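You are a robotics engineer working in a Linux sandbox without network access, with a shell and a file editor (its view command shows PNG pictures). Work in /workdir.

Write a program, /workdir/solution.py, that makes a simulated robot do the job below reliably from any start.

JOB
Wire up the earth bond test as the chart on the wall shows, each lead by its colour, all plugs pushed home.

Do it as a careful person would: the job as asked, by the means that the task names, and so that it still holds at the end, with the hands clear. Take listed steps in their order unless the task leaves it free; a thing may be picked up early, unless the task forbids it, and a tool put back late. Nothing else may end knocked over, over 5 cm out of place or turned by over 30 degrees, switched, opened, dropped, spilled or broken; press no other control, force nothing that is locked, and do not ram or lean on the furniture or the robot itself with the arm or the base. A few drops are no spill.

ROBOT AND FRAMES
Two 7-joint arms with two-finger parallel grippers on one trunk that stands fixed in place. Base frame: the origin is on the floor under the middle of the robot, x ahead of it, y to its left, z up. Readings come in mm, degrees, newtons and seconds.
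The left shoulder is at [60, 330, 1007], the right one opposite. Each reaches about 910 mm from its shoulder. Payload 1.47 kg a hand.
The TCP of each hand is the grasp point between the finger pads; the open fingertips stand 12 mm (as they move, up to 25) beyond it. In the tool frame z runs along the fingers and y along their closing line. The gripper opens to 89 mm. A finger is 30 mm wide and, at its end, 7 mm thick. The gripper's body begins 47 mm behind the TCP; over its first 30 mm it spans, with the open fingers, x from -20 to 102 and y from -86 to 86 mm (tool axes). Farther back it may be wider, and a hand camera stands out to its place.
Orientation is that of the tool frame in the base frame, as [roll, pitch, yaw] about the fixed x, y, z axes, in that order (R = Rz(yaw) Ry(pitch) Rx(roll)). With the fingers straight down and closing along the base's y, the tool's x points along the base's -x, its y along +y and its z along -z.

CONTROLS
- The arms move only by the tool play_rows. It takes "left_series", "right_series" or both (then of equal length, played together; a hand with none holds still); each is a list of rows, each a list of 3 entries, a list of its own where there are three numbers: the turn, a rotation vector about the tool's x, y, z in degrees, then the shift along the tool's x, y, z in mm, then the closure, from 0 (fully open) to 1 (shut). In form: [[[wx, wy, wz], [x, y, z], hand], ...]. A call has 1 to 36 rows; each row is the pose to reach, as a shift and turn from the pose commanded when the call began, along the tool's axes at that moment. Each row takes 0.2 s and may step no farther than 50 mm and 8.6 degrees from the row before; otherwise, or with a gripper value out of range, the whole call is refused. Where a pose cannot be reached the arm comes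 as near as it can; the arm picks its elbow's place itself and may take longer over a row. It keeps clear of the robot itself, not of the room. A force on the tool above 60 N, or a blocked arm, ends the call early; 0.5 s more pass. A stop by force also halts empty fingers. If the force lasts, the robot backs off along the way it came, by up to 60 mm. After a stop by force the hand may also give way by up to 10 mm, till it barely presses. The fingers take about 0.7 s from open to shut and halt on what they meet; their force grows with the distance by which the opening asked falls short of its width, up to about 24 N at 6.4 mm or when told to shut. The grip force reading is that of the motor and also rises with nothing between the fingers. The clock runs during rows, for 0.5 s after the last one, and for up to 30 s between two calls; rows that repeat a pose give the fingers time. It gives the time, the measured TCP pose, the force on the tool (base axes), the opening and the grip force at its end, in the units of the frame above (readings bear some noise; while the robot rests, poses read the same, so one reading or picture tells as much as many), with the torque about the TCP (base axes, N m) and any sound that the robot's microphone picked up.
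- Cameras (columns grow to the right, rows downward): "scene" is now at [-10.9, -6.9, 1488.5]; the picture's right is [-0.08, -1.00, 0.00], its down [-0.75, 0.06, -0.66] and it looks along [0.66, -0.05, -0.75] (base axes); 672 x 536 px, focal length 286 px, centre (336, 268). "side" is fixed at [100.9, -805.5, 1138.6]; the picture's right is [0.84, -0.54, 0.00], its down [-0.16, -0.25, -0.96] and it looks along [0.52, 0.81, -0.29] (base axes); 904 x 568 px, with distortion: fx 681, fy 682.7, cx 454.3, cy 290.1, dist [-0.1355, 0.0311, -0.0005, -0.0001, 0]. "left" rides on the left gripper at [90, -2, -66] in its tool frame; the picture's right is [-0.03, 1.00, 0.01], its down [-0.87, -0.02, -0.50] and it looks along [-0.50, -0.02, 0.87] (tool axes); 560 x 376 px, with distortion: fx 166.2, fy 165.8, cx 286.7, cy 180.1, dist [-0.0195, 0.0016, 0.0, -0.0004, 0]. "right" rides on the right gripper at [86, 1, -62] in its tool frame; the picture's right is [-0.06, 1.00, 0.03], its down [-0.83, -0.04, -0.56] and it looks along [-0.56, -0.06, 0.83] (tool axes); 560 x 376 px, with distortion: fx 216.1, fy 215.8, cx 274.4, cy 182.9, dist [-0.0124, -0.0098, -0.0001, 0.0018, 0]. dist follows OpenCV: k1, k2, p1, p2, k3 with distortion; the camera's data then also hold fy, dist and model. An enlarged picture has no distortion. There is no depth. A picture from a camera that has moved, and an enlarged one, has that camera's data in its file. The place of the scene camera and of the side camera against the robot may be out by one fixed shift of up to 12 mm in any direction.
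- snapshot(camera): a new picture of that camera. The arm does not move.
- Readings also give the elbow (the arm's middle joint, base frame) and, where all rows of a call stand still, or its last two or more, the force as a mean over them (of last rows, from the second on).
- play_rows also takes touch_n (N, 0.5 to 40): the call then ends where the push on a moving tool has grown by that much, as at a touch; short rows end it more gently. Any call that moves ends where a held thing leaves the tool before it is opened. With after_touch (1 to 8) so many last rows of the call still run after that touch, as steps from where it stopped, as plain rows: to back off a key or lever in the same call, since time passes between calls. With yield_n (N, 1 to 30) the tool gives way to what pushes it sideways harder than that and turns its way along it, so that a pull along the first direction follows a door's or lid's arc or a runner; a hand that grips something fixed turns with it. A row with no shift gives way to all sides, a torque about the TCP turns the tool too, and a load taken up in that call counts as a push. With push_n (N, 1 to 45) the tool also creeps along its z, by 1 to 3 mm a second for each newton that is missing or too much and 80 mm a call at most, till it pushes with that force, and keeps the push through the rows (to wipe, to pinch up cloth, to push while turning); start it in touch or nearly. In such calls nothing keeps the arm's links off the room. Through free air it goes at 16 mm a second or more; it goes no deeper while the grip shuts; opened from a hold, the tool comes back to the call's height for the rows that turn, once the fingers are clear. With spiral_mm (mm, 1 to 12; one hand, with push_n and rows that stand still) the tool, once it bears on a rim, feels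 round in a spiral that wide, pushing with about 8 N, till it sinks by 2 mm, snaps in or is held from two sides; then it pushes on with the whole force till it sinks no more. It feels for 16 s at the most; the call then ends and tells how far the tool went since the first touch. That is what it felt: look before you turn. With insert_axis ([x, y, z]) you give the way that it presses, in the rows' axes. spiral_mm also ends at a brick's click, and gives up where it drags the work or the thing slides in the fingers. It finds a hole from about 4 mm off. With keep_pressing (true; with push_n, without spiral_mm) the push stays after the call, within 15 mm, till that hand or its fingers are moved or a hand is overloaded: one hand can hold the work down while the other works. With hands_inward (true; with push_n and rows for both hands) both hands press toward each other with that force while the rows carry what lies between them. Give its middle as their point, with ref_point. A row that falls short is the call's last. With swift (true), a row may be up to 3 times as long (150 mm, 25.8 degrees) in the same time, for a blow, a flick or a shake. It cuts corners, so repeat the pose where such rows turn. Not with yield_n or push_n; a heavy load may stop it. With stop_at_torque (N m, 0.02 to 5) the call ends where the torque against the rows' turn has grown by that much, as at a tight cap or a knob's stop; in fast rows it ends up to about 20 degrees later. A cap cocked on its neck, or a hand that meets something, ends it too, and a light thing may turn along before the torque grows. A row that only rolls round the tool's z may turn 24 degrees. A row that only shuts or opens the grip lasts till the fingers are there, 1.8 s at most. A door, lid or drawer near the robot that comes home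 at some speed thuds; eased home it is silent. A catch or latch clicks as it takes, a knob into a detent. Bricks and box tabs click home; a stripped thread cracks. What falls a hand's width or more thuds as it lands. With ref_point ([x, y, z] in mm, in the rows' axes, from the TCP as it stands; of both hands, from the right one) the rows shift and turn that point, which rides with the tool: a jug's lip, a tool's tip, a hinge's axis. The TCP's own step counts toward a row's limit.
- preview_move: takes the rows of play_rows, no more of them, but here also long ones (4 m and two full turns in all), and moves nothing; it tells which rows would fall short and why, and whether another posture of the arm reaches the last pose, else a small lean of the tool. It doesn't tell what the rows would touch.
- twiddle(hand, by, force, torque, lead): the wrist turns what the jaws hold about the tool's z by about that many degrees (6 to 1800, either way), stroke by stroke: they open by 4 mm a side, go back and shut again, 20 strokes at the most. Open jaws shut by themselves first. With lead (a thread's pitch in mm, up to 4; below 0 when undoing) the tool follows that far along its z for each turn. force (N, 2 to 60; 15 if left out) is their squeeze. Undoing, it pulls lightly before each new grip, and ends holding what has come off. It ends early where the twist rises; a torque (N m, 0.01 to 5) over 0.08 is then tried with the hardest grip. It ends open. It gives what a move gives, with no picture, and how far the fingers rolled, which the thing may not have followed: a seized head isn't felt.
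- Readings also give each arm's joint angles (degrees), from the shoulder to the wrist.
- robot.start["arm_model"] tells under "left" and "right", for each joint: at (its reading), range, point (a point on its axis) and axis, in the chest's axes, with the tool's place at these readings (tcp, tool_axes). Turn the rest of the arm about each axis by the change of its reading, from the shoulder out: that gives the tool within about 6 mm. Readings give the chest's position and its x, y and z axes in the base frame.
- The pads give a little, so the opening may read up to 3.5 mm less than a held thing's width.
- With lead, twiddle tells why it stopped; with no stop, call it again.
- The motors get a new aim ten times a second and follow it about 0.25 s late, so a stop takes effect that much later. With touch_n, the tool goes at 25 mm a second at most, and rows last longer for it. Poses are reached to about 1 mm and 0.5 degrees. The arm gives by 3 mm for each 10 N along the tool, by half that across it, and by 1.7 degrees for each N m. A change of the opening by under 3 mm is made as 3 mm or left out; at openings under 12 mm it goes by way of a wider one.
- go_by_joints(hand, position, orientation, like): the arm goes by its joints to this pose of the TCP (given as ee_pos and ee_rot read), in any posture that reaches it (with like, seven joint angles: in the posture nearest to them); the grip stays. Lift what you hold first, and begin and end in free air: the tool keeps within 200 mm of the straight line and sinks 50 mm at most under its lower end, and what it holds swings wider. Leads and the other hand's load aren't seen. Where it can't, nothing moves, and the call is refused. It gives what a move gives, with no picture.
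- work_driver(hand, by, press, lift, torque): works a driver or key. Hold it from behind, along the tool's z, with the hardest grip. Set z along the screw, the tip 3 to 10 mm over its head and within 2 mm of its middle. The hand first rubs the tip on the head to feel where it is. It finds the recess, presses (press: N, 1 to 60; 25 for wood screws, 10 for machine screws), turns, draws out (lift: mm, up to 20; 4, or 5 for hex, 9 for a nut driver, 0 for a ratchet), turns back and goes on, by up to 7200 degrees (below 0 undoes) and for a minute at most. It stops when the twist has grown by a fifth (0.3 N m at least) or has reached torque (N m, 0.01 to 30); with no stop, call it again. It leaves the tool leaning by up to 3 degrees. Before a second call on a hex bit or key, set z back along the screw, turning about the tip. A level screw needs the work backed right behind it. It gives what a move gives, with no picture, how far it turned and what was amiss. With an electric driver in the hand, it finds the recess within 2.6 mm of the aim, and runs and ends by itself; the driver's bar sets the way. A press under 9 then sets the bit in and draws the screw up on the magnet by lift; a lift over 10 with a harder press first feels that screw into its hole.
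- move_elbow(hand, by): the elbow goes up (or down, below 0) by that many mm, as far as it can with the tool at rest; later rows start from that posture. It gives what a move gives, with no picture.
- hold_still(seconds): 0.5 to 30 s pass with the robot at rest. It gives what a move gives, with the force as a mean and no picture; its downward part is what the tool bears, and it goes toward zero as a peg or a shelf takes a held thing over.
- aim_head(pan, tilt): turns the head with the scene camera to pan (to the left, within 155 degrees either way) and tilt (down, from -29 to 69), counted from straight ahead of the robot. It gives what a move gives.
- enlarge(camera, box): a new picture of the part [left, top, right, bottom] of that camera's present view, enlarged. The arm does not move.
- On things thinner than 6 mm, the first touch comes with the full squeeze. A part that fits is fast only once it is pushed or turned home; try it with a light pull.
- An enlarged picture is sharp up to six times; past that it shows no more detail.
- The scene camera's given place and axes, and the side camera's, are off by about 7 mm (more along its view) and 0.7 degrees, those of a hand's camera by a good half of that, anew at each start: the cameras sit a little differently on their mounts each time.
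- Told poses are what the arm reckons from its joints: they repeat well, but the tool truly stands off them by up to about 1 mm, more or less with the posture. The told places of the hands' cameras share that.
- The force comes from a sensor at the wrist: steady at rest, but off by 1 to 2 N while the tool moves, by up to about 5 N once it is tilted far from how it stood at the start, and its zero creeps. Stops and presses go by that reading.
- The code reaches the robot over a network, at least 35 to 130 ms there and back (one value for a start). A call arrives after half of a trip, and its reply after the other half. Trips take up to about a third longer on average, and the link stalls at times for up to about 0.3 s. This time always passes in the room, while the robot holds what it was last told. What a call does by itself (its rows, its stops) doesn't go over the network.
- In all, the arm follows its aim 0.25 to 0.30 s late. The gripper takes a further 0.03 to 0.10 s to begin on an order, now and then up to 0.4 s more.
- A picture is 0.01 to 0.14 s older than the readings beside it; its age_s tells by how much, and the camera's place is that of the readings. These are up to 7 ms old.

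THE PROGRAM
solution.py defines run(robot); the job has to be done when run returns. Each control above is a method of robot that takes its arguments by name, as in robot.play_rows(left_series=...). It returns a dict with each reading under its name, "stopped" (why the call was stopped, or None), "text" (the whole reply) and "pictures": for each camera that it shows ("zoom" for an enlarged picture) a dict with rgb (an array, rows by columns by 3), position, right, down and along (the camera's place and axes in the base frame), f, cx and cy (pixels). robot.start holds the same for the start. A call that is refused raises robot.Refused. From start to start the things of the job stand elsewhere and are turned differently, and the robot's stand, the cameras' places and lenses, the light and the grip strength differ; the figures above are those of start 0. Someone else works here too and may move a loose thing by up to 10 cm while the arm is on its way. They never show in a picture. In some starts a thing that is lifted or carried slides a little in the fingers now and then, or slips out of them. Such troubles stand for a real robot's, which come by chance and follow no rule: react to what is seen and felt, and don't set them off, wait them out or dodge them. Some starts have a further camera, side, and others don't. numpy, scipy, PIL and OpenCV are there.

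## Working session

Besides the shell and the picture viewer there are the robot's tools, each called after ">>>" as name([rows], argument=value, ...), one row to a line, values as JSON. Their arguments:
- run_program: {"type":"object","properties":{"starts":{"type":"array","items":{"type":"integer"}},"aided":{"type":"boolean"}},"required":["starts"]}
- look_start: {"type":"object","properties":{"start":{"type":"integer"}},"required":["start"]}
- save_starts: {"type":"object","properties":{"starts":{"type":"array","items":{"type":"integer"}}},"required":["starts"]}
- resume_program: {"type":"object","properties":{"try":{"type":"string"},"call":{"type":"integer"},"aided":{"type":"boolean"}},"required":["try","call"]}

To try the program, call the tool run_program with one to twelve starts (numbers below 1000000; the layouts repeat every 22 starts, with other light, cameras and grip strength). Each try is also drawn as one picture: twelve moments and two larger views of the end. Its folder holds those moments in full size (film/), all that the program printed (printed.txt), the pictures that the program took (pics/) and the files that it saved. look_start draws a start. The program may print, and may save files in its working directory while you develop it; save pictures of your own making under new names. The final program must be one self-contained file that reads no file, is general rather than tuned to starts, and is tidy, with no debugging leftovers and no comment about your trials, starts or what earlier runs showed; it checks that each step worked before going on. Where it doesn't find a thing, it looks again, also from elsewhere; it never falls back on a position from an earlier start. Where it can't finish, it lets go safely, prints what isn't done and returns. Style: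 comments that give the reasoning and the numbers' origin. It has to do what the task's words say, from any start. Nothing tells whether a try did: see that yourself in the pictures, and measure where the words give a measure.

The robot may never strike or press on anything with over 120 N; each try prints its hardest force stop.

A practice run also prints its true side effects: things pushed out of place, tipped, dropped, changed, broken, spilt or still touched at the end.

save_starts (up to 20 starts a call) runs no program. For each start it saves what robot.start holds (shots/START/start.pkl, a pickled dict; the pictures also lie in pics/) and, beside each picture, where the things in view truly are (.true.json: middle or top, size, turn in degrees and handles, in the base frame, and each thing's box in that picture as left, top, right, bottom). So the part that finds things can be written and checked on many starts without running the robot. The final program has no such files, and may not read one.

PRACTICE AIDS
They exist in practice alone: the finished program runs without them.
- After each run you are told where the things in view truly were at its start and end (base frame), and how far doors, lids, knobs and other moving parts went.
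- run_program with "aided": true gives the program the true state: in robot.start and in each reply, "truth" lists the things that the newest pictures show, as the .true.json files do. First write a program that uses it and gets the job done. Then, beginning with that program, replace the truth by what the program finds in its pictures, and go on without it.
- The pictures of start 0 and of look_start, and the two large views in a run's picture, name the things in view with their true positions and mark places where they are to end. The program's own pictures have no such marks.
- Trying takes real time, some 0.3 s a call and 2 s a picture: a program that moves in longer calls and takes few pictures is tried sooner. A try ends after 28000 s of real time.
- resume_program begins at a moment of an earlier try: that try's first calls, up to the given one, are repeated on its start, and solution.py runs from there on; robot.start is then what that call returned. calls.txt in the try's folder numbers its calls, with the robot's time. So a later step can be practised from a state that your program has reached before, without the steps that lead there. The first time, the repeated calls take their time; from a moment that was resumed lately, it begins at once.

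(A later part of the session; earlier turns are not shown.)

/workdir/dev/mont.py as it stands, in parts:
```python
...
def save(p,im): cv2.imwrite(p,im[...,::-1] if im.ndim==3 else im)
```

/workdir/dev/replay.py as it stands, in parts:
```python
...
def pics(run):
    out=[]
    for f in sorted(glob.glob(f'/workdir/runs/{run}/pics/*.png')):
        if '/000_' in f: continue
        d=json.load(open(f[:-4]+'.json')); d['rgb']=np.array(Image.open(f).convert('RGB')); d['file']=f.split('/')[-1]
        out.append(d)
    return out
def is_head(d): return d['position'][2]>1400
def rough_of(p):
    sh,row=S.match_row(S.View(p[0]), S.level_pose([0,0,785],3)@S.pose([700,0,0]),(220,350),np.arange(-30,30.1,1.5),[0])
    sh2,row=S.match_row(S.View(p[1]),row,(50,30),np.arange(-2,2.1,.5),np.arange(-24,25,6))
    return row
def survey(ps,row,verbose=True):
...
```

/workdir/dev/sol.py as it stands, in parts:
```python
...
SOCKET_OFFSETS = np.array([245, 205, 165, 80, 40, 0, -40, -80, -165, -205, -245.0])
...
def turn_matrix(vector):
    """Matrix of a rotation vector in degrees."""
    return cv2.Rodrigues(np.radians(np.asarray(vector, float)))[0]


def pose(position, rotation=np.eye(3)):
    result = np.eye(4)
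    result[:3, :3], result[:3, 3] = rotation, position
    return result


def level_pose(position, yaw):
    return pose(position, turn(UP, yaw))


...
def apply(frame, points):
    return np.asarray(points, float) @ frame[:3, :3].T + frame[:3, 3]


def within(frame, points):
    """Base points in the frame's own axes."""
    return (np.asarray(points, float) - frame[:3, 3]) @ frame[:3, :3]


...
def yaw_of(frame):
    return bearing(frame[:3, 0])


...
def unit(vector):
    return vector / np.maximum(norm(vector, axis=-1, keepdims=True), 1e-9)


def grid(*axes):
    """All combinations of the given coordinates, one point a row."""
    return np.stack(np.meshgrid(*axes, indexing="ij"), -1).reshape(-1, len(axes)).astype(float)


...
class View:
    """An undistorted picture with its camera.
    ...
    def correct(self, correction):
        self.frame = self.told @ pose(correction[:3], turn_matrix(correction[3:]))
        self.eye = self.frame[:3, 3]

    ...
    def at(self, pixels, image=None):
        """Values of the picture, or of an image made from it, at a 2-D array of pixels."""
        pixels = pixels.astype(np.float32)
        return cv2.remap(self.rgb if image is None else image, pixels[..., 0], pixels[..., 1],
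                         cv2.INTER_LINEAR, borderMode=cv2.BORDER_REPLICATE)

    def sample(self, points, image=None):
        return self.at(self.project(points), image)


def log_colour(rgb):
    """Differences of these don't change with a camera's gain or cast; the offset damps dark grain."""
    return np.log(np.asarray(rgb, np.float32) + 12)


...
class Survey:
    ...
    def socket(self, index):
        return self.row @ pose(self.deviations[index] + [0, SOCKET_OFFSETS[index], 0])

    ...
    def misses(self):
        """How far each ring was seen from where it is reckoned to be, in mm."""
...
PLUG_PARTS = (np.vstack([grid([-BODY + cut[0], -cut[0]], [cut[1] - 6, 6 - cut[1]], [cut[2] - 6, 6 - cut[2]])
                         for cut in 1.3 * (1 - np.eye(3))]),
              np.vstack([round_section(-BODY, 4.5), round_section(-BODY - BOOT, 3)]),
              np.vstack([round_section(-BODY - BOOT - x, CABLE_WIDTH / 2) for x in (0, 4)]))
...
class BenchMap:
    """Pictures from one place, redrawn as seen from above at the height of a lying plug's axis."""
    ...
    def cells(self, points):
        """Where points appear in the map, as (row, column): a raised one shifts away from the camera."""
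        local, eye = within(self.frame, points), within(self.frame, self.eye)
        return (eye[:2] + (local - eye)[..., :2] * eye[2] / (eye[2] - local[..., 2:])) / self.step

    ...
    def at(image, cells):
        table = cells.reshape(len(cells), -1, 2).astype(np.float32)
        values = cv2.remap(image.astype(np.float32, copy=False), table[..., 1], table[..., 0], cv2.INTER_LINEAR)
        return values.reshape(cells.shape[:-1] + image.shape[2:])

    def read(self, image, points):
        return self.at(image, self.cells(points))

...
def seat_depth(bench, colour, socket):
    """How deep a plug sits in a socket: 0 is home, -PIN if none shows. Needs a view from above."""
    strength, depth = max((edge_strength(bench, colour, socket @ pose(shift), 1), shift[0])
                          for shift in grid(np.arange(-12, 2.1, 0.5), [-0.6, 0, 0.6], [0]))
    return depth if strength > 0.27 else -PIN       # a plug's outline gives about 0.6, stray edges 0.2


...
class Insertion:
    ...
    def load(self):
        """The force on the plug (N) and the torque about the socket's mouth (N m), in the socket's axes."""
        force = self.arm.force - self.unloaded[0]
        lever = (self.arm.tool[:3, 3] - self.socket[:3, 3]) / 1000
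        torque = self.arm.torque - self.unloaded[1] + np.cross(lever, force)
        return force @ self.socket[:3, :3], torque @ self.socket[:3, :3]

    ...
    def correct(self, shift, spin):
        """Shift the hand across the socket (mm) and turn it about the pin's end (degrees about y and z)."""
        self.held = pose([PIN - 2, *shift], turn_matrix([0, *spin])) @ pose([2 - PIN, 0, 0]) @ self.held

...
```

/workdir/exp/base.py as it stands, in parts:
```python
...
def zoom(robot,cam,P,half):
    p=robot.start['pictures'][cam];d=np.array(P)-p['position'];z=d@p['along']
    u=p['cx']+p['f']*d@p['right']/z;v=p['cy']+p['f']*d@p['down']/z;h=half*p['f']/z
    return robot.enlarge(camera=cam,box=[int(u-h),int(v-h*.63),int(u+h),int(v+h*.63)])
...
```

View /workdir/view/s1031.png

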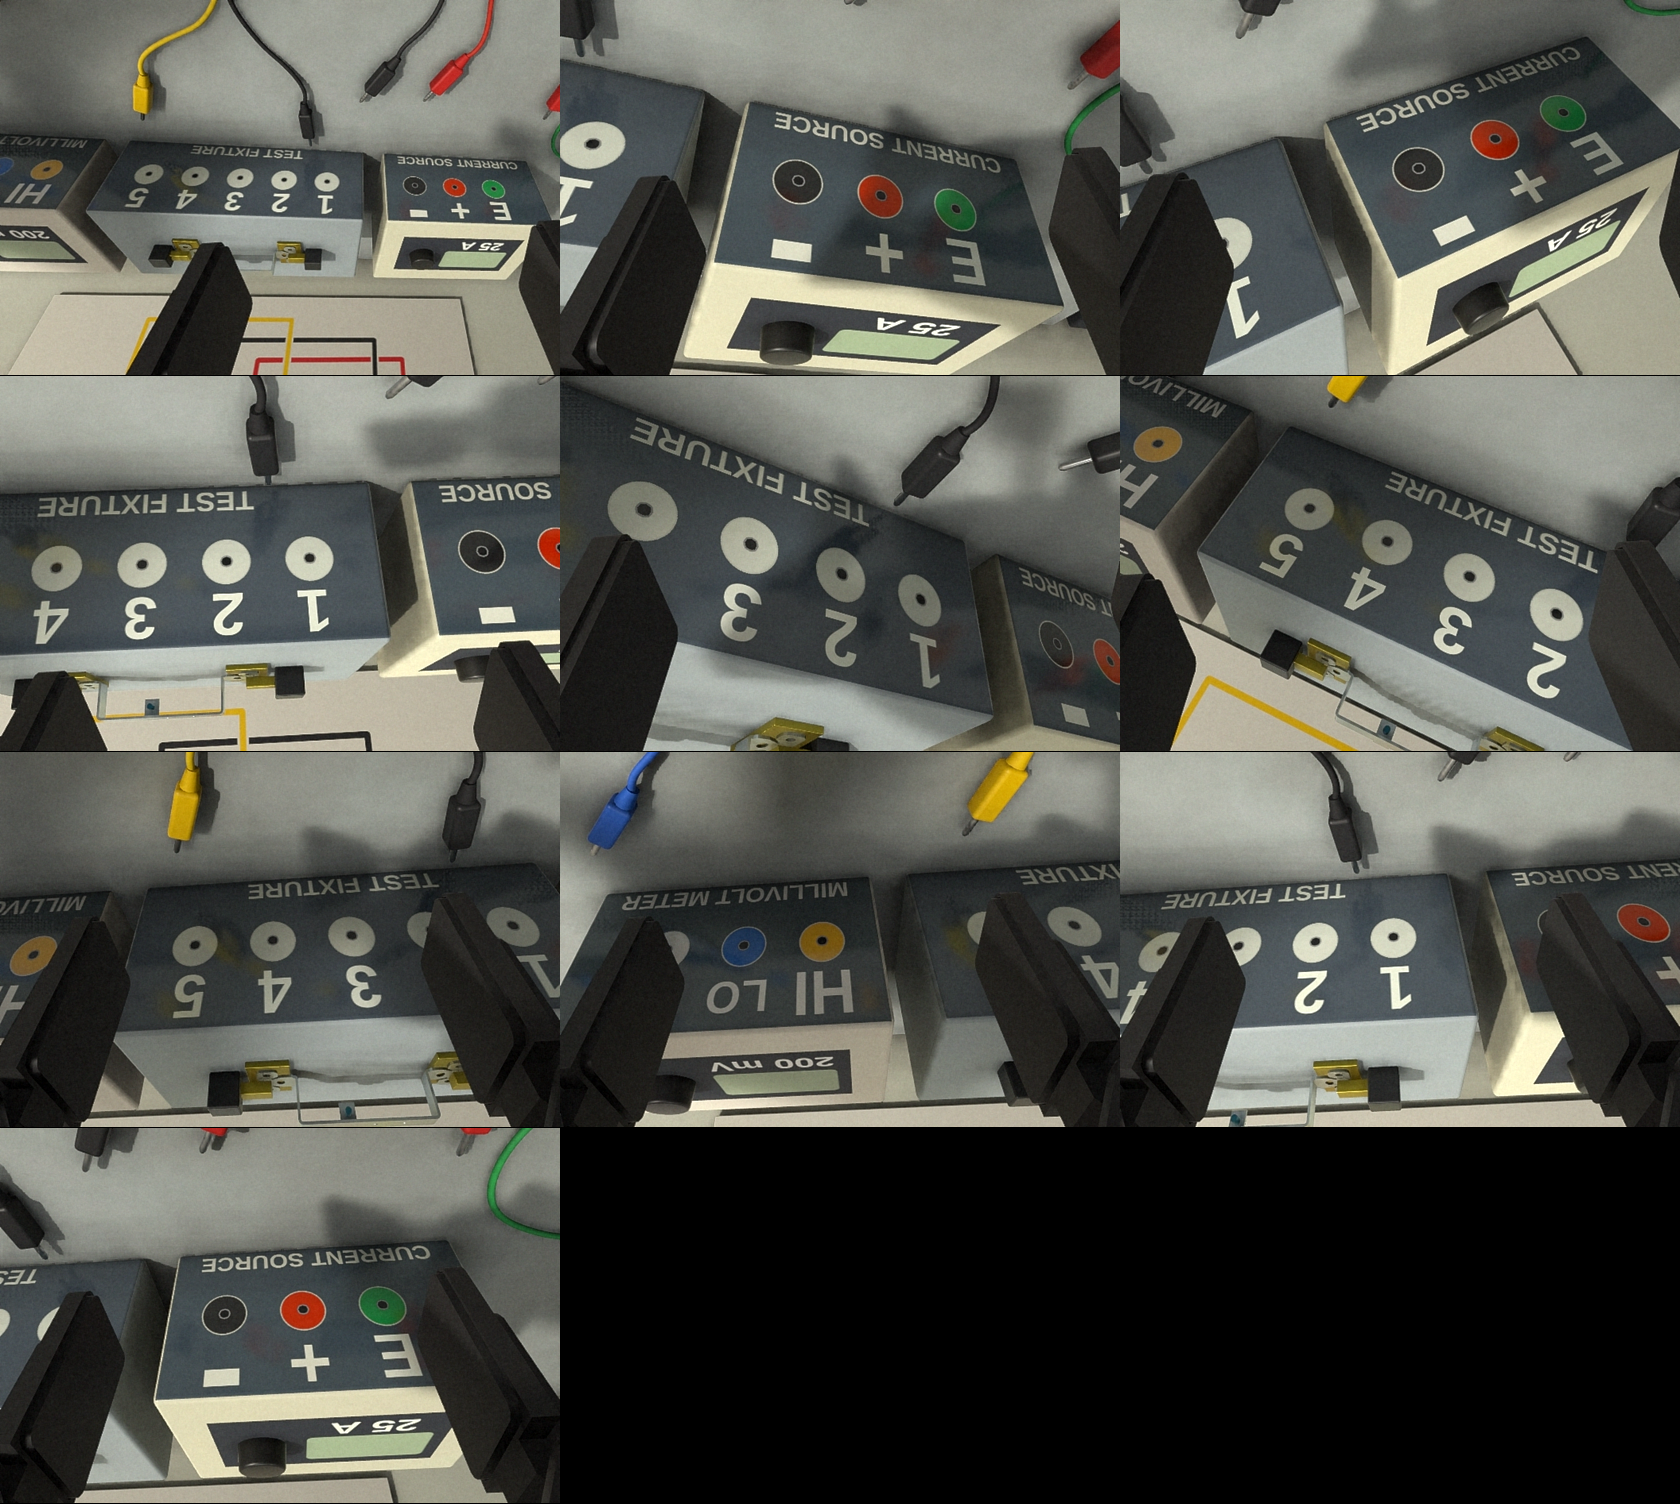

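```bash
cd /workdir/dev && cat > replay_all.py <<'E'
import sys,glob,pickle,numpy as np
from multiprocessing import Pool
from replay import *
W={0:'green',1:'red',2:'black',3:'green',4:'yellow',5:'red',6:'black',7:'blue',8:'yellow',9:'blue'}
def one(run):
    P=pics(run); row=rough_of(P)
    groups=[];cur=[]
    for d in P:
        if is_head(d):
            if cur: groups.append(cur); cur=[]
        else: cur.append(d)
    g=[g for g in groups if len(g)>12][0]
    z=[S.within(row,d['position'])[2] for d in g]
    k=5+int(np.argmax(z[5:]))
    L,R=survey(g[:k],row,False),survey(g[k:],row,False)
    out=run+' '
    for s in (L,R):
        m=np.linalg.norm(s.misses(),axis=1); out+='n%d %.2f/%.2f '%(len(m),np.median(m),m.max())
    out+=str(S.within(R.row,L.row[:3,3]).round(1))+' '
    for d,grp in zip(P[-3:],([0,1,2],[3,4,5,6,7],[8,9])):
        full={0:[0,1,2],3:[3,4,5,6,7],8:[8,9,10]}[grp[0]]
        ac=S.SOCKET_OFFSETS[full]
        mid=S.apply(L.row,[-15,ac.mean(),0])
        s=L if mid[1]>=0 else R
        near=S.BenchMap([S.View(d,s.correction)],s.row,(-80,ac.min()-45),(50,ac.max()+45),.5)
        out+='| '+' '.join('%.1f'%S.seat_depth(near,W[i],s.socket(i)) for i in grp)+' '
    for s in (L,R):
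        for v,_,_ in s.sightings: v.rgb=None
    pickle.dump((L,R),open(f'/tmp/surv_{run}.pkl','wb'))
    return out
if __name__=='__main__':
    runs=[x.split('/')[-1] for p in sys.argv[1:] for x in sorted(glob.glob(f'/workdir/runs/{p}_*'))]
    with Pool(4) as p:
        for o in p.imap(one,runs): print(o)
E
nproc; OMP_NUM_THREADS=1 timeout 550 python3 replay_all.py 024 025; cat ../runs/025_start1031/pics/014_zoom.json
```

```text
2
024_start1012 n35 0.14/0.46 n38 0.11/0.35 [0.8 0.5 0.2] | 2.0 1.5 0.5 | 0.0 -0.5 -0.5 0.0 0.0 | 0.5 1.0 
024_start1013 n34 0.11/0.30 n39 0.23/0.94 [-0.2 -1.5 -0.3] | 1.0 1.0 -0.5 | -0.5 -0.5 -1.0 -1.0 -1.0 | -1.0 -0.5 
024_start1014 n38 0.13/0.40 n39 0.10/0.30 [-1.2  0.9 -0.2] | 1.5 0.5 0.5 | 0.0 0.0 0.0 0.0 0.0 | 0.0 0.0 
024_start1015 n43 0.38/1.10 n39 0.11/0.45 [ 1.6 -1.1  1.2] | 1.5 1.0 1.0 | 0.0 0.0 0.0 0.0 0.0 | -1.5 0.5 
024_start1016 n39 0.18/0.68 n38 0.11/0.29 [-0.3 -1.   0.3] | 1.0 0.0 -0.5 | 0.5 0.5 0.5 0.5 1.0 | 0.0 0.0 
024_start1017 n39 0.14/0.48 n38 0.24/0.49 [-0.1  1.9  0.1] | 1.0 1.0 0.5 | 0.0 0.0 0.0 -0.5 0.0 | 0.5 0.5 
024_start1018 n33 0.05/0.20 n40 0.14/0.50 [-0.5  0.2 -0.1] | 1.0 0.0 0.0 | -0.5 -0.5 -0.5 -0.5 -0.5 | 0.0 -1.0 
024_start1019 n38 0.13/0.30 n42 0.14/0.55 [ 0.6 -1.3  0. ] | 1.0 1.0 1.0 | 0.0 0.0 0.0 0.0 0.0 | 0.0 0.0 
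024_start1020 n40 0.08/0.35 n36 0.16/0.36 [-0.1  0.   0.5] | 0.5 0.5 0.5 | -0.5 -0.5 0.0 0.0 0.0 | 0.5 0.0 
024_start1021 n37 0.12/0.34 n38 0.09/0.25 [ 0.5 -0.7  0.8] | 1.0 -0.5 0.5 | 0.0 0.0 0.0 0.0 0.0 | 0.0 0.0 
024_start1022 n37 0.26/0.67 n30 0.09/0.19 [ 1.  -0.3  0.8] | 1.0 0.0 0.5 | 0.0 0.0 0.5 0.5 0.0 | -1.0 -1.0 
025_start1023 n37 0.15/0.26 n37 0.13/0.30 [-0.4  0.  -0.2] | 1.5 1.0 1.0 | 0.0 0.0 0.0 0.0 0.5 | 0.5 1.0 
025_start1024 n41 0.27/0.94 n40 0.09/0.28 [-0.8  2.6 -0.7] | 1.0 0.5 1.0 | -0.5 -0.5 0.0 -0.5 -0.5 | -0.5 -0.5 
025_start1025 n37 0.13/0.45 n40 0.11/0.23 [0.7 1.2 0. ] | 0.5 -1.0 0.5 | -0.5 0.0 0.0 0.0 0.0 | 1.0 1.0 
025_start1026 n41 0.12/0.41 n38 0.10/0.28 [-0.7  0.1 -0.6] | 2.0 1.5 1.5 | 0.0 0.5 0.0 0.5 0.5 | 0.5 0.0 
025_start1027 n43 0.09/0.23 n41 0.13/0.48 [0.7 0.3 0.1] | 1.5 1.0 1.0 | 0.5 0.5 0.5 0.5 0.5 | 0.0 0.0 
025_start1028 n44 0.13/0.31 n38 0.11/0.26 [ 0.  -0.4  1. ] | 1.0 1.0 0.5 | -0.5 -0.5 -0.5 -0.5 -1.0 | -1.0 -0.5 
025_start1029 n36 0.12/0.29 n37 0.09/0.44 [-0.7  0.9 -0.4] | 1.0 1.0 1.0 | 0.0 0.0 0.0 0.0 0.0 | 0.5 0.0 
025_start1030 n37 0.06/0.18 n41 0.16/0.39 [-0.6  0.5 -0.7] | 1.5 1.0 1.5 | 0.0 0.0 0.0 0.0 0.5 | 0.0 0.0 
025_start1031 n38 0.47/1.78 n40 0.16/0.63 [-0.1 -4.2  0.4] | 2.0 2.0 1.5 | -0.5 -0.5 -0.5 0.0 -0.5 | -0.5 -0.5 
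025_start1032 n36 0.15/0.29 n39 0.20/0.57 [-0.1 -0.2 -0.2] | 0.0 -1.0 -0.5 | -0.5 -0.5 -0.5 -1.0 -1.0 | -0.5 0.0 
025_start1033 n35 0.10/0.22 n42 0.14/0.35 [ 1.2 -0.7  0.5] | 1.0 1.0 0.5 | -0.5 0.0 0.0 0.0 0.0 | 0.5 1.0 
{"position": [436.0, 69.8, 901.7], "right": [-0.2561, 0.9664, 0.0252], "down": [0.705, 0.1689, 0.6888], "along": [0.6614, 0.1941, -0.7245], "f": 446.2, "cx": 303.8, "cy": 74.9, "age_s": 0.026}
```

```bash
cd /workdir/dev && ls /tmp/surv_*.pkl | wc -l && cat > t_resid.py <<'E'
import glob,pickle,numpy as np
from scipy.optimize import least_squares
import sol as S
def fit(s,extra,mount=(4,.4)):
    names=['foc','asp','k1','tx','ty','sc']
    sp=np.array([.03,.01,.05,.5,.5,.02])*[n in extra for n in names]+1e-9
    prior=np.r_[s.row[:3,3],S.yaw_of(s.row),np.zeros(6+33+6)]
    spread=np.r_[[100]*3,20,np.repeat(mount,3),np.full(33,.4),sp]
    def miss(v):
        e=v[43:]
        row=S.level_pose(v[:3],v[3])@S.pose([0,0,0],S.turn_matrix([e[3],e[4],0])); dev=v[10:43].reshape(-1,3); out=[]
        for view,idx,pix in s.sightings:
            view.correct(v[4:10])
            pl=S.apply(row,dev[idx]+np.outer(S.SOCKET_OFFSETS[idx]*(1+e[5]),[0,1,0]))
            l=S.within(view.frame,pl); n=l[:,:2]/l[:,2:]
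            n=n*(1+e[0]+e[2]*(n**2).sum(1,keepdims=True))*[1,1+e[1]]
            out.append((n-(pix-view.centre)/view.focal)*l[:,2:])
        return np.vstack(out)
    r=least_squares(lambda st:np.r_[miss(prior+st*spread).ravel()/.2,st],np.zeros(len(prior)),loss='soft_l1',f_scale=2)
    v=prior+r.x*spread
    return np.median(np.linalg.norm(miss(v),axis=1)),v
if __name__=='__main__':
  for f,k in (('025_start1031',0),('024_start1015',0),('025_start1024',0),('024_start1022',0),('024_start1017',1),('024_start1013',1)):
    P=pickle.load(open(f'/tmp/surv_{f}.pkl','rb')); s=P[k]
    print(f,'other hand',P[1-k].row[:3,3].round(1))
    for ex,mt in (((),(4,.4)),((),(20,3)),(('foc',),(4,.4)),(('k1',),(4,.4)),(('tx','ty'),(4,.4)),(('sc',),(4,.4)),(('foc','asp','k1'),(4,.4))):
        m,v=fit(s,ex,mt); print('   %-22s %.2f'%('+'.join(ex)+str(mt),m),v[:3].round(1),v[4:10].round(1),v[43:].round(3))
E
OMP_NUM_THREADS=1 timeout 500 python3 t_resid.py
```

```text
22
025_start1031 other hand [598.5 -71.  787.8]
   (4, 0.4)               0.47 [598.1 -75.2 788.2] [ 0.7 -2.3  0.6 -0.5  0.1 -0.8] [0. 0. 0. 0. 0. 0.]
   (20, 3)                0.47 [598.1 -75.2 788.2] [ 0.7 -2.3  0.6 -0.5  0.1 -0.8] [0. 0. 0. 0. 0. 0.]
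   foc(4, 0.4)            0.35 [597.5 -75.3 788.2] [-0.1 -2.1  5.  -0.4  0.3 -0.9] [-0.02  0.    0.    0.    0.    0.  ]
   k1(4, 0.4)             0.43 [597.8 -75.3 788.4] [ 0.  -2.   1.5 -0.4  0.2 -0.9] [ 0.     0.    -0.012  0.     0.     0.   ]
   tx+ty(4, 0.4)          0.46 [598.  -75.2 788.3] [ 0.8 -2.2  0.6 -0.5  0.1 -0.8] [ 0.     0.     0.    -0.129  0.006  0.   ]
   sc(4, 0.4)             0.49 [598.2 -75.2 788.1] [ 0.7 -2.4  0.6 -0.5  0.1 -0.8] [0.    0.    0.    0.    0.    0.003]
   foc+asp+k1(4, 0.4)     0.31 [597.1 -75.3 788.6] [-0.3 -0.8  4.  -0.2  0.3 -0.8] [-0.017  0.015 -0.008  0.     0.     0.   ]
024_start1015 other hand [620.8 -15.9 790.9]
   (4, 0.4)               0.38 [622.6 -16.9 792.2] [ 0.6 -6.5 -3.   0.  -0.2 -0.1] [0. 0. 0. 0. 0. 0.]
   (20, 3)                0.38 [622.5 -16.9 792.2] [ 0.6 -6.6 -3.   0.  -0.2 -0.1] [0. 0. 0. 0. 0. 0.]
   foc(4, 0.4)            0.35 [622.4 -16.9 792.2] [ 0.4 -6.1 -1.6  0.2 -0.2 -0.1] [-0.007  0.     0.     0.     0.     0.   ]
   k1(4, 0.4)             0.29 [622.4 -16.9 792.2] [ 0.4 -6.4 -2.5  0.1 -0.2 -0.1] [ 0.     0.    -0.006  0.     0.     0.   ]
   tx+ty(4, 0.4)          0.36 [622.5 -16.9 792.3] [ 0.7 -6.5 -3.1  0.1 -0.3 -0.1] [ 0.     0.     0.    -0.158  0.     0.   ]
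   sc(4, 0.4)             0.38 [622.6 -16.9 792.1] [ 0.6 -6.5 -3.   0.  -0.2 -0.1] [0.    0.    0.    0.    0.    0.001]
   foc+asp+k1(4, 0.4)     0.28 [622.  -16.8 792.4] [ 0.4 -5.9 -1.9  0.1 -0.1 -0.1] [-0.005  0.007 -0.005  0.     0.     0.   ]
025_start1024 other hand [684.1  -5.3 784.9]
   (4, 0.4)               0.27 [683.1  -2.7 784.3] [ 2.9  0.9 -6.8 -0.5  0.  -0.5] [0. 0. 0. 0. 0. 0.]
   (20, 3)                0.27 [683.1  -2.7 784.3] [ 2.9  0.9 -6.8 -0.5  0.  -0.5] [0. 0. 0. 0. 0. 0.]
   foc(4, 0.4)            0.26 [683.2  -2.7 784.3] [ 3.2  0.7 -7.6 -0.6 -0.  -0.5] [0.004 0.    0.    0.    0.    0.   ]
   k1(4, 0.4)             0.26 [683.1  -2.8 784.3] [ 2.9  0.9 -6.7 -0.5  0.1 -0.5] [ 0.     0.    -0.001  0.     0.     0.   ]
   tx+ty(4, 0.4)          0.26 [683.2  -2.8 784.1] [ 2.8  0.8 -6.7 -0.5  0.1 -0.5] [-0.    0.    0.    0.16  0.    0.  ]
   sc(4, 0.4)             0.24 [682.9  -2.6 784.5] [ 2.9  1.  -6.8 -0.5  0.1 -0.5] [ 0.     0.     0.     0.     0.    -0.003]
   foc+asp+k1(4, 0.4)     0.25 [683.3  -2.6 784.1] [ 3.1  0.  -7.2 -0.6 -0.  -0.6] [ 0.005 -0.009 -0.002  0.     0.     0.   ]
024_start1022 other hand [718.9 177.2 784.2]
   (4, 0.4)               0.26 [719.9 177.  784.9] [ 2.7  0.3 -0.6 -0.4  0.  -0.5] [0. 0. 0. 0. 0. 0.]
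   (20, 3)                0.26 [719.9 177.  784.9] [ 2.7  0.3 -0.6 -0.4  0.  -0.5] [0. 0. 0. 0. 0. 0.]
   foc(4, 0.4)            0.27 [719.6 176.8 785.1] [ 1.7  1.   2.4 -0.2  0.3 -0.6] [-0.016  0.     0.     0.     0.     0.   ]
   k1(4, 0.4)             0.24 [719.8 176.9 785. ] [ 2.5  0.4 -0.2 -0.4  0.1 -0.5] [ 0.     0.    -0.005  0.     0.     0.   ]
   tx+ty(4, 0.4)          0.26 [719.8 177.  785. ] [ 2.8  0.4 -0.7 -0.4  0.  -0.5] [-0.    -0.     0.    -0.134  0.     0.   ]
   sc(4, 0.4)             0.26 [719.9 176.9 784.9] [ 2.7  0.3 -0.6 -0.4  0.  -0.5] [0. 0. 0. 0. 0. 0.]
   foc+asp+k1(4, 0.4)     0.21 [719.5 176.7 785.4] [ 1.5  1.4  2.2 -0.2  0.3 -0.5] [-0.015  0.006 -0.003  0.     0.     0.   ]
024_start1017 other hand [603.6 -11.9 792.7]
   (4, 0.4)               0.24 [603.5 -13.8 792.6] [-0.6  3.1 -1.1 -0.4 -0.3  0.2] [0. 0. 0. 0. 0. 0.]
   (20, 3)                0.24 [603.5 -13.8 792.6] [-0.6  3.1 -1.1 -0.4 -0.3  0.2] [0. 0. 0. 0. 0. 0.]
   foc(4, 0.4)            0.24 [603.5 -13.8 792.6] [-0.6  3.2 -0.9 -0.4 -0.3  0.2] [-0.001  0.     0.     0.     0.     0.   ]
   k1(4, 0.4)             0.23 [603.6 -13.8 792.6] [-0.7  3.  -1.3 -0.4 -0.3  0.2] [0.    0.    0.004 0.    0.    0.   ]
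   tx+ty(4, 0.4)          0.22 [603.7 -13.8 792.4] [-0.6  3.1 -1.1 -0.4 -0.3  0.2] [ 0.    -0.     0.    -0.162 -0.     0.   ]
   sc(4, 0.4)             0.24 [603.5 -13.9 792.7] [-0.6  3.2 -1.1 -0.4 -0.3  0.2] [ 0.     0.     0.     0.     0.    -0.001]
   foc+asp+k1(4, 0.4)     0.23 [603.6 -13.8 792.5] [-0.7  3.  -1.2 -0.4 -0.3  0.2] [-0.    -0.001  0.003  0.     0.     0.   ]
024_start1013 other hand [687.2 -15.1 774.6]
   (4, 0.4)               0.23 [687.2 -13.6 774.9] [ 1.5  0.9  1.1  0.5  0.1 -0.2] [0. 0. 0. 0. 0. 0.]
   (20, 3)                0.23 [687.2 -13.6 774.9] [ 1.5  0.9  1.1  0.5  0.1 -0.2] [0. 0. 0. 0. 0. 0.]
   foc(4, 0.4)            0.20 [687.3 -13.5 774.9] [ 1.2  0.6 -0.   0.4  0.2 -0.2] [0.006 0.    0.    0.    0.    0.   ]
   k1(4, 0.4)             0.23 [687.3 -13.6 774.9] [ 1.3  0.8  0.9  0.5  0.2 -0.2] [0.    0.    0.003 0.    0.    0.   ]
   tx+ty(4, 0.4)          0.23 [687.2 -13.6 774.9] [ 1.5  0.9  1.1  0.5  0.1 -0.2] [-0.    -0.     0.     0.018  0.     0.   ]
   sc(4, 0.4)             0.23 [687.2 -13.6 774.9] [ 1.5  0.9  1.1  0.5  0.1 -0.2] [ 0.  0.  0.  0.  0. -0.]
   foc+asp+k1(4, 0.4)     0.20 [687.5 -13.6 774.7] [ 1.1  0.2  0.3  0.4  0.2 -0.2] [ 0.006 -0.007  0.001  0.     0.     0.   ]
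```

```bash
cd /workdir/dev && cat > t_depth2.py <<'E'
import sys,glob,pickle,json,numpy as np,cv2
from PIL import Image
import sol as S
W={0:'green',1:'red',2:'black',3:'green',4:'yellow',5:'red',6:'black',7:'blue',8:'yellow',9:'blue'}
def views(run):
    L,R=pickle.load(open(f'/tmp/surv_{run}.pkl','rb'))
    fs=sorted(glob.glob(f'/workdir/runs/{run}/pics/*zoom.png'))[-3:]
    for f,grp in zip(fs,([0,1,2],[3,4,5,6,7],[8,9])):
        d=json.load(open(f[:-4]+'.json')); d['rgb']=np.array(Image.open(f).convert('RGB'))
        ac=S.SOCKET_OFFSETS[grp+[10]*(grp[0]==8)]
        s=L if S.apply(L.row,[-15,ac.mean(),0])[1]>=0 else R
        yield S.BenchMap([S.View(d,s.correction)],s.row,(-80,ac.min()-45),(50,ac.max()+45),.5),s,grp,S.View(d,s.correction)
RUNS=[x.split('/')[-1] for p in ('024','025') for x in sorted(glob.glob(f'/workdir/runs/{p}_*'))]
if __name__=='__main__':
    rows=[]
    for run in ('024_start1012','024_start1013','024_start1015','025_start1025'):
        tiles=[]
        for near,s,grp,v in views(run):
            print(run,grp,S.within(s.socket(grp[0]),v.eye).round())
            for i in grp:
                so=s.socket(i)
                xs,ys=np.arange(-46,8,1/5),np.arange(-15,15,1/5)
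                pts=S.apply(so,S.grid(xs,ys,[0])).reshape(len(xs),-1,3)
                t=v.sample(pts); t=np.ascontiguousarray(np.clip(t*200/np.percentile(t,90),0,255).astype(np.uint8))
                e=S.within(so,v.eye)
                for part in S.PLUG_PARTS[:2]:
                    q=e[:2]+(part-e)[:,:2]*e[2]/(e[2]-part[:,2:])
                    c=np.round((q-[-46,-15])[:,::-1]*5*16).astype(np.int32)
                    cv2.polylines(t,[cv2.convexHull(c)],True,(255,255,255),1,cv2.LINE_AA,4)
                tiles.append(t)
        rows.append(np.hstack(tiles))
    Image.fromarray(np.vstack(rows)).save('/workdir/view/depth2.png')
E
python3 t_depth2.py
```

```text
024_start1012 [0, 1, 2] [-86.  21. 228.]
024_start1012 [3, 4, 5, 6, 7] [ -87. -135.  224.]
024_start1012 [8, 9] [-59. -74. 232.]
024_start1013 [0, 1, 2] [-60.  -4. 231.]
024_start1013 [3, 4, 5, 6, 7] [ -81. -144.  221.]
024_start1013 [8, 9] [ -81. -104.  222.]
024_start1015 [0, 1, 2] [-64.  -6. 230.]
024_start1015 [3, 4, 5, 6, 7] [ -52. -125.  230.]
024_start1015 [8, 9] [-52. -85. 229.]
025_start1025 [0, 1, 2] [-66.   4. 232.]
025_start1025 [3, 4, 5, 6, 7] [-92. -16. 223.]
025_start1025 [8, 9] [-54. -84. 236.]
```

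View /workdir/view/depth2.png

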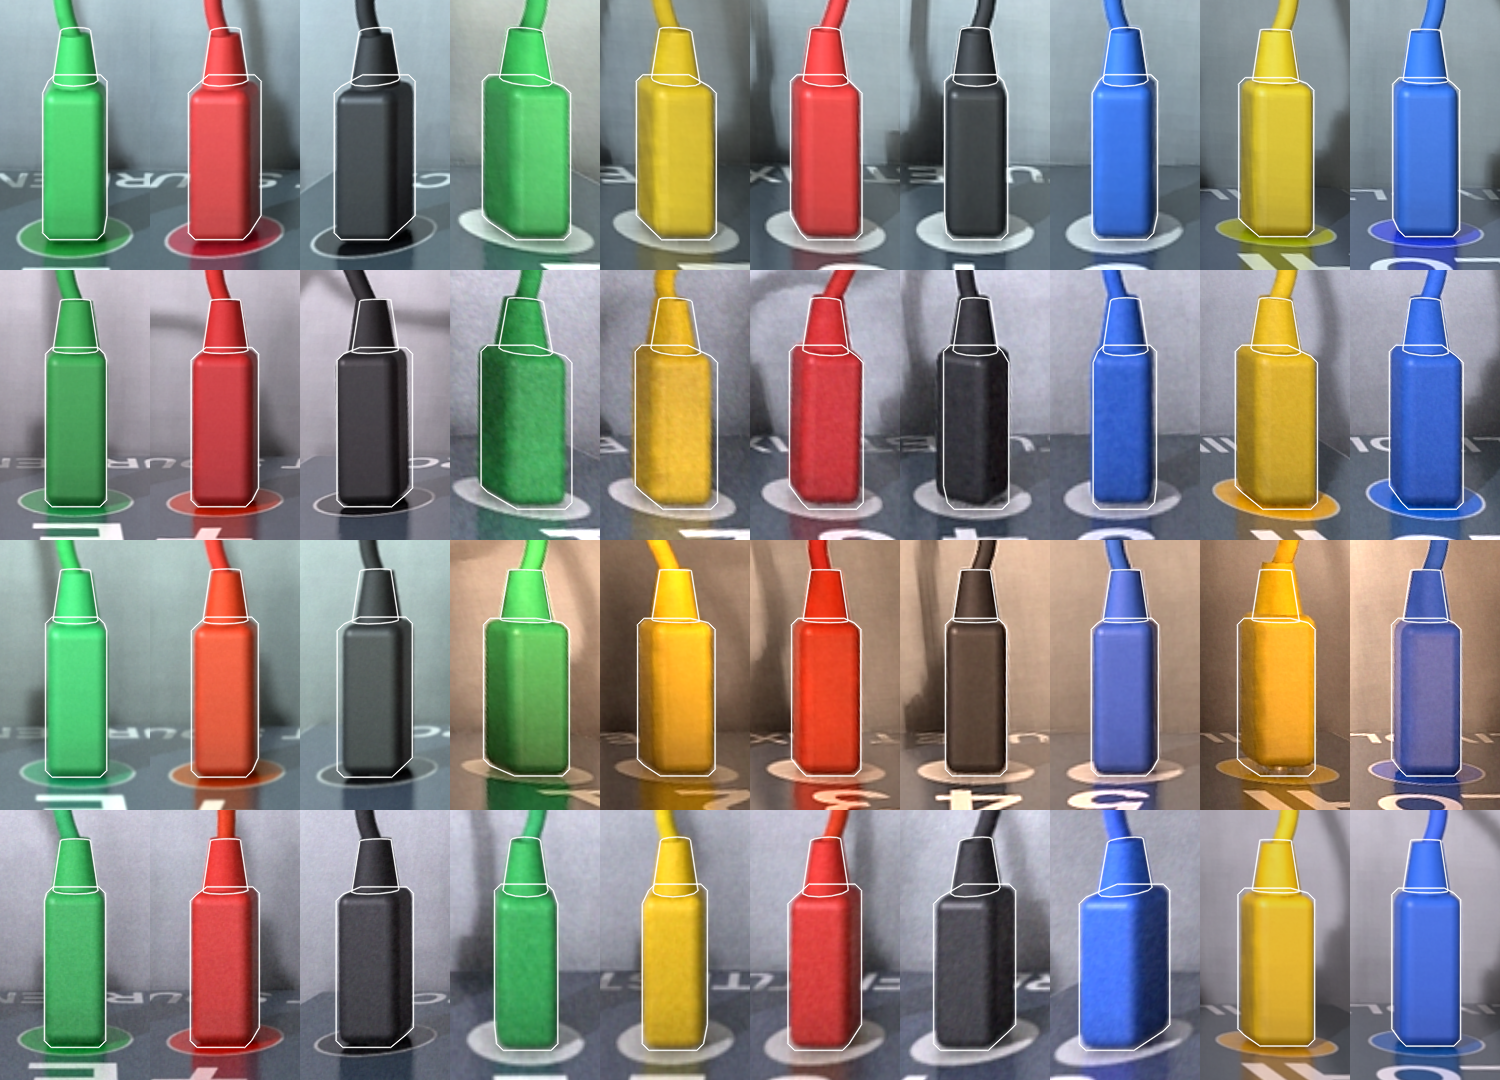

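```bash
cd /workdir/dev && cat > t_depth3.py <<'E'
from t_depth2 import *
from numpy.linalg import norm
def rear(bench,socket,coarse,band=.6):
    # brightness change along the plug at the boot's end and the body's back
    depths=coarse+np.arange(-2,2.01,.25)
    pts=np.vstack([S.grid([-40],np.arange(-3.5,3.6,.5),[0]),S.grid([-29.5],np.arange(-6.5,6.6,.5),[0])])
    p=pts+S.grid(depths,[0],[0])[:,None]
    a,b=(S.log_colour(bench.read(bench.rgb,S.apply(socket,p+[d,0,0]))) for d in (band,-band))
    c=np.tanh(norm(a-b,axis=2)/.7)
    return depths[c[:,:15].sum(1).argmax()],depths[c.sum(1).argmax()]
A=[[],[],[]]
for run in RUNS:
    out=['','','']
    for near,s,grp,v in views(run):
        d=[]
        for i in grp:
            c=S.seat_depth(near,W[i],s.socket(i)); d.append((c,*rear(near,s.socket(i),c)))
        d=np.array(d)
        for k in range(3):
            out[k]+='|'+' '.join('%5.2f'%x for x in d[:,k]); A[k]+=list(d[:,k].max()-d[:,k])
    print(run[-4:],out[1],'   ',out[2])
for k in range(3): print(k,np.sort(A[k])[::-1][:16])
E
OMP_NUM_THREADS=1 python3 t_depth3.py
```

```text
1012 | 1.00  1.00  1.25| 0.25  0.50 -0.50 -0.75  0.25|-0.50 -0.25     | 1.25  1.25  1.25| 0.25  0.25  0.25  2.00  0.25| 0.00  0.25
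1013 | 0.25  0.50  0.00| 0.25  0.25 -1.00 -0.50 -0.50|-0.75 -1.00     | 0.00  0.25 -0.25| 0.00  0.00 -0.75 -0.50 -0.50|-0.50 -0.25
1014 | 0.75  0.75  0.00| 0.00  0.25  0.00 -0.50  0.00|-0.75 -0.75     | 0.50  0.25 -0.25| 0.00  0.00 -0.25 -0.25 -0.25|-0.50  0.00
1015 | 0.50  0.50  0.25| 0.25  0.00  0.25 -0.25  0.25|-1.25  0.25     | 0.50  0.25  0.00|-0.25 -0.50 -0.25  1.00  0.00|-2.00  0.00
1016 | 0.25  0.50  0.00| 0.00  0.50  0.50  0.25  0.75| 0.00  0.00     | 0.25  0.25 -0.25| 0.25  0.25  0.25  0.25  0.50|-0.50 -0.25
1017 | 0.50  0.25  0.50| 0.50 -0.25  0.25 -0.50  0.25| 0.50 -0.50     | 0.25  0.00  0.00| 0.00  0.00  1.25  1.25  0.00| 0.00 -0.25
1018 | 0.50  0.25  0.00|-0.75 -0.75 -0.75 -0.75  0.00|-0.25 -1.50     | 0.25  0.00  0.00| 0.00 -0.25  0.00  1.50  0.00|-0.75 -1.00
1019 | 0.50  0.50  0.50| 0.25  0.25 -0.50  0.25  0.25|-0.75 -0.75     | 0.25  0.25  0.25|-0.25  0.25 -0.25  0.25  0.00|-0.50  0.00
1020 | 0.25  0.25  0.25|-0.75  0.25  0.00 -0.25  0.00| 0.25  0.25     | 0.00  0.00  0.00|-0.25  0.00 -0.25 -0.25 -0.25| 0.25  0.75
1021 | 0.00 -0.25  0.25|-0.25  0.50 -0.25  0.00  0.25| 0.00 -0.25     | 0.00 -0.50  0.00| 0.00  0.50  1.75  0.25  0.25| 1.00  0.75
1022 | 0.50  0.50  0.00|-0.25  0.75  0.25  0.25  0.50|-0.50 -1.00     | 0.25  0.50 -0.25| 0.25  0.75  2.00  0.50  0.50| 0.50  0.50
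1023 | 0.75  0.75  0.75| 0.00  1.00  0.00  0.00  0.50| 1.25  0.75     | 0.50  0.50  0.50| 0.25  0.50  0.50  1.75  0.50| 1.25  0.75
1024 | 0.25  0.25  0.25|-0.50 -0.50 -0.50 -1.00  0.50|-0.50 -0.25     | 0.00  0.00  0.25| 0.25  0.00  0.25  0.25  0.25|-0.25  0.75
1025 |-0.25 -0.50 -0.25|-0.50  0.25 -0.25 -0.25 -0.25| 0.75  0.75     |-0.50 -0.50 -0.50| 0.50  0.25  1.75  2.00  0.25| 0.50  0.25
1026 | 1.00  0.75  1.00|-0.25  0.50  0.00  0.50  0.75|-0.25  0.25     | 0.75  0.50  0.75| 0.50  0.25  0.25  0.50  0.50|-0.25  0.00
1027 | 1.00  1.00  1.00| 0.25  1.00  0.25  0.50  0.75| 0.50  0.75     | 0.75  0.75  0.50| 0.50  0.75  0.50  0.50  0.50| 1.25  1.75
1028 | 0.25  0.50  0.00|-1.00 -0.25 -1.00 -0.25 -0.75|-1.00  0.00     |-0.25  0.25  0.00|-0.50 -0.75 -0.25 -0.50 -1.00|-0.75 -0.50
1029 | 0.50  0.50  0.50|-0.75  0.00 -0.25  0.00  0.25| 0.50  0.50     | 0.25  0.00  0.00| 0.00 -0.25  0.00  0.00 -0.25|-0.25  0.25
1030 | 0.75  0.75  0.75| 0.00  0.75  0.00  0.00  0.75|-0.25 -1.00     | 0.25  0.25  0.25| 0.25  0.50  0.50  0.25  0.50|-0.50 -0.25
1031 | 1.50  1.25  0.75| 0.00 -0.25  0.25 -1.00  0.00|-0.25 -1.25     | 0.75  1.00  0.25|-0.25 -0.25 -0.25  1.25 -0.25|-0.75 -1.00
1032 |-0.50 -0.50 -1.00|-0.75 -0.50 -1.00 -0.75 -0.75|-0.25 -1.00     |-1.00 -0.75 -1.00|-0.75 -0.75 -1.00 -1.00 -1.00|-0.50 -0.75
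1033 | 0.50  0.50  0.25| 0.25  0.25 -0.50 -0.75  0.25| 0.75  0.50     | 0.25  0.25  0.00|-0.25  0.00  0.00 -0.25  0.00| 0.25  0.50
0 [2.  1.5 1.5 1.5 1.5 1.5 1.  1.  1.  1.  1.  1.  1.  1.  0.5 0.5]
1 [1.5  1.5  1.25 1.25 1.25 1.25 1.   1.   1.   1.   1.   1.   1.   1.
 1.   1.  ]
2 [2.   1.75 1.75 1.75 1.75 1.75 1.75 1.75 1.75 1.75 1.5  1.5  1.5  1.5
 1.5  1.5 ]
```

```bash
cd /workdir/dev && cat > t_depth4.py <<'E'
from t_depth2 import *
from numpy.linalg import norm
def es(bench,colour,frame,band,parts):
    res=[]
    for part in parts:
        corners=cv2.convexHull(bench.cells(S.apply(frame,part)).astype(np.float32))[:,0]
        sides=np.roll(corners,-1,axis=0)-corners
        points=corners[:,None]+sides[:,None]*np.linspace(.04,.96,12)[:,None]
        o=S.unit(sides[:,None,::-1]*[1,-1]); outward=o*band/bench.step
        inner,outer=points-outward,points+outward
        change=norm(S.log_colour(bench.at(bench.rgb,inner))-S.log_colour(bench.at(bench.rgb,outer)),axis=2)
        fall=bench.at(bench.masks[colour],inner)-bench.at(bench.masks[colour],outer)
        sh=((np.tanh(change/.7)+fall)/2).mean(1)*norm(sides,axis=1)
        res.append((sh.sum(),sh[o[:,0,0]<.5].sum()))
    return np.array(res)
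V={'all':lambda r:r[:,0].sum(),'nofront':lambda r:r[:,1].sum(),'boot':lambda r:r[1,0],'bootnf':lambda r:r[1,1]}
A={}
for run in RUNS:
    for near,s,grp,v in views(run):
        D={}
        for i in grp:
            sh=S.grid(np.arange(-3,2.6,.25),[-1,-.5,0,.5,1],[0])
            for band in (.5,1):
                R=[es(near,W[i],s.socket(i)@S.pose(x),band,S.PLUG_PARTS[:2]) for x in sh]
                for k,f in V.items(): D.setdefault((k,band),[]).append(sh[np.argmax([f(r) for r in R]),0])
        for k,d in D.items():
            d=np.array(d); ref=np.sort(d)[len(d)//2]
            A.setdefault(k,[]).extend((ref-x,run[-2:]+':%d'%i,x) for x,i in zip(d,grp))
for k,a in A.items():
    a.sort(reverse=True); x=np.array([t[2] for t in a]); print(k,'mean %.2f sd %.2f'%(x.mean(),x.std()),np.sort(x)[:4],' '.join('%.2f(%s)'%t[:2] for t in a[:9]))
E
OMP_NUM_THREADS=1 python3 t_depth4.py
```

```text
('all', 0.5) mean 0.11 sd 0.57 [-1.5 -1.  -1.  -1. ] 1.75(15:8) 1.00(33:2) 1.00(28:2) 0.75(21:1) 0.75(18:9) 0.75(17:2) 0.50(31:2) 0.50(24:8) 0.50(21:7)
('nofront', 0.5) mean 0.22 sd 0.47 [-1.5  -1.25 -0.75 -0.75] 1.75(15:8) 0.75(16:2) 0.75(13:6) 0.50(29:4) 0.50(28:4) 0.50(25:9) 0.50(21:1) 0.50(18:9) 0.50(17:6)
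('boot', 0.5) mean -0.05 sd 0.42 [-1.75 -1.   -1.   -1.  ] 1.75(15:8) 1.00(14:2) 0.75(28:7) 0.50(31:2) 0.50(28:4) 0.50(22:2) 0.50(21:1) 0.50(16:2) 0.25(33:2)
('bootnf', 0.5) mean -0.10 sd 0.47 [-1.75 -1.25 -1.25 -1.  ] 1.50(15:8) 1.00(14:2) 0.75(16:2) 0.50(33:2) 0.50(32:2) 0.50(29:4) 0.50(28:7) 0.50(28:4) 0.50(28:2)
('all', 1) mean 0.18 sd 0.67 [-1.75 -1.25 -1.   -1.  ] 2.25(15:8) 1.50(13:2) 1.25(25:2) 1.25(21:1) 1.25(18:9) 1.00(31:2) 1.00(14:2) 1.00(12:2) 0.50(32:8)
('nofront', 1) mean 0.29 sd 0.52 [-1.5  -1.25 -1.   -0.75] 1.75(15:8) 0.75(31:2) 0.75(28:7) 0.75(21:1) 0.75(17:6) 0.50(33:2) 0.50(32:6) 0.50(29:9) 0.50(25:2)
('boot', 1) mean -0.23 sd 0.54 [-2.   -1.25 -1.25 -1.25] 1.75(15:8) 0.75(31:2) 0.50(31:9) 0.50(28:4) 0.50(21:1) 0.50(20:9) 0.50(16:2) 0.50(14:2) 0.25(33:9)
('bootnf', 1) mean -0.12 sd 0.50 [-1.5  -1.25 -1.25 -1.25] 1.50(15:8) 0.75(31:2) 0.75(15:4) 0.75(14:2) 0.75(13:2) 0.50(32:6) 0.50(30:9) 0.50(30:6) 0.50(28:2)
```

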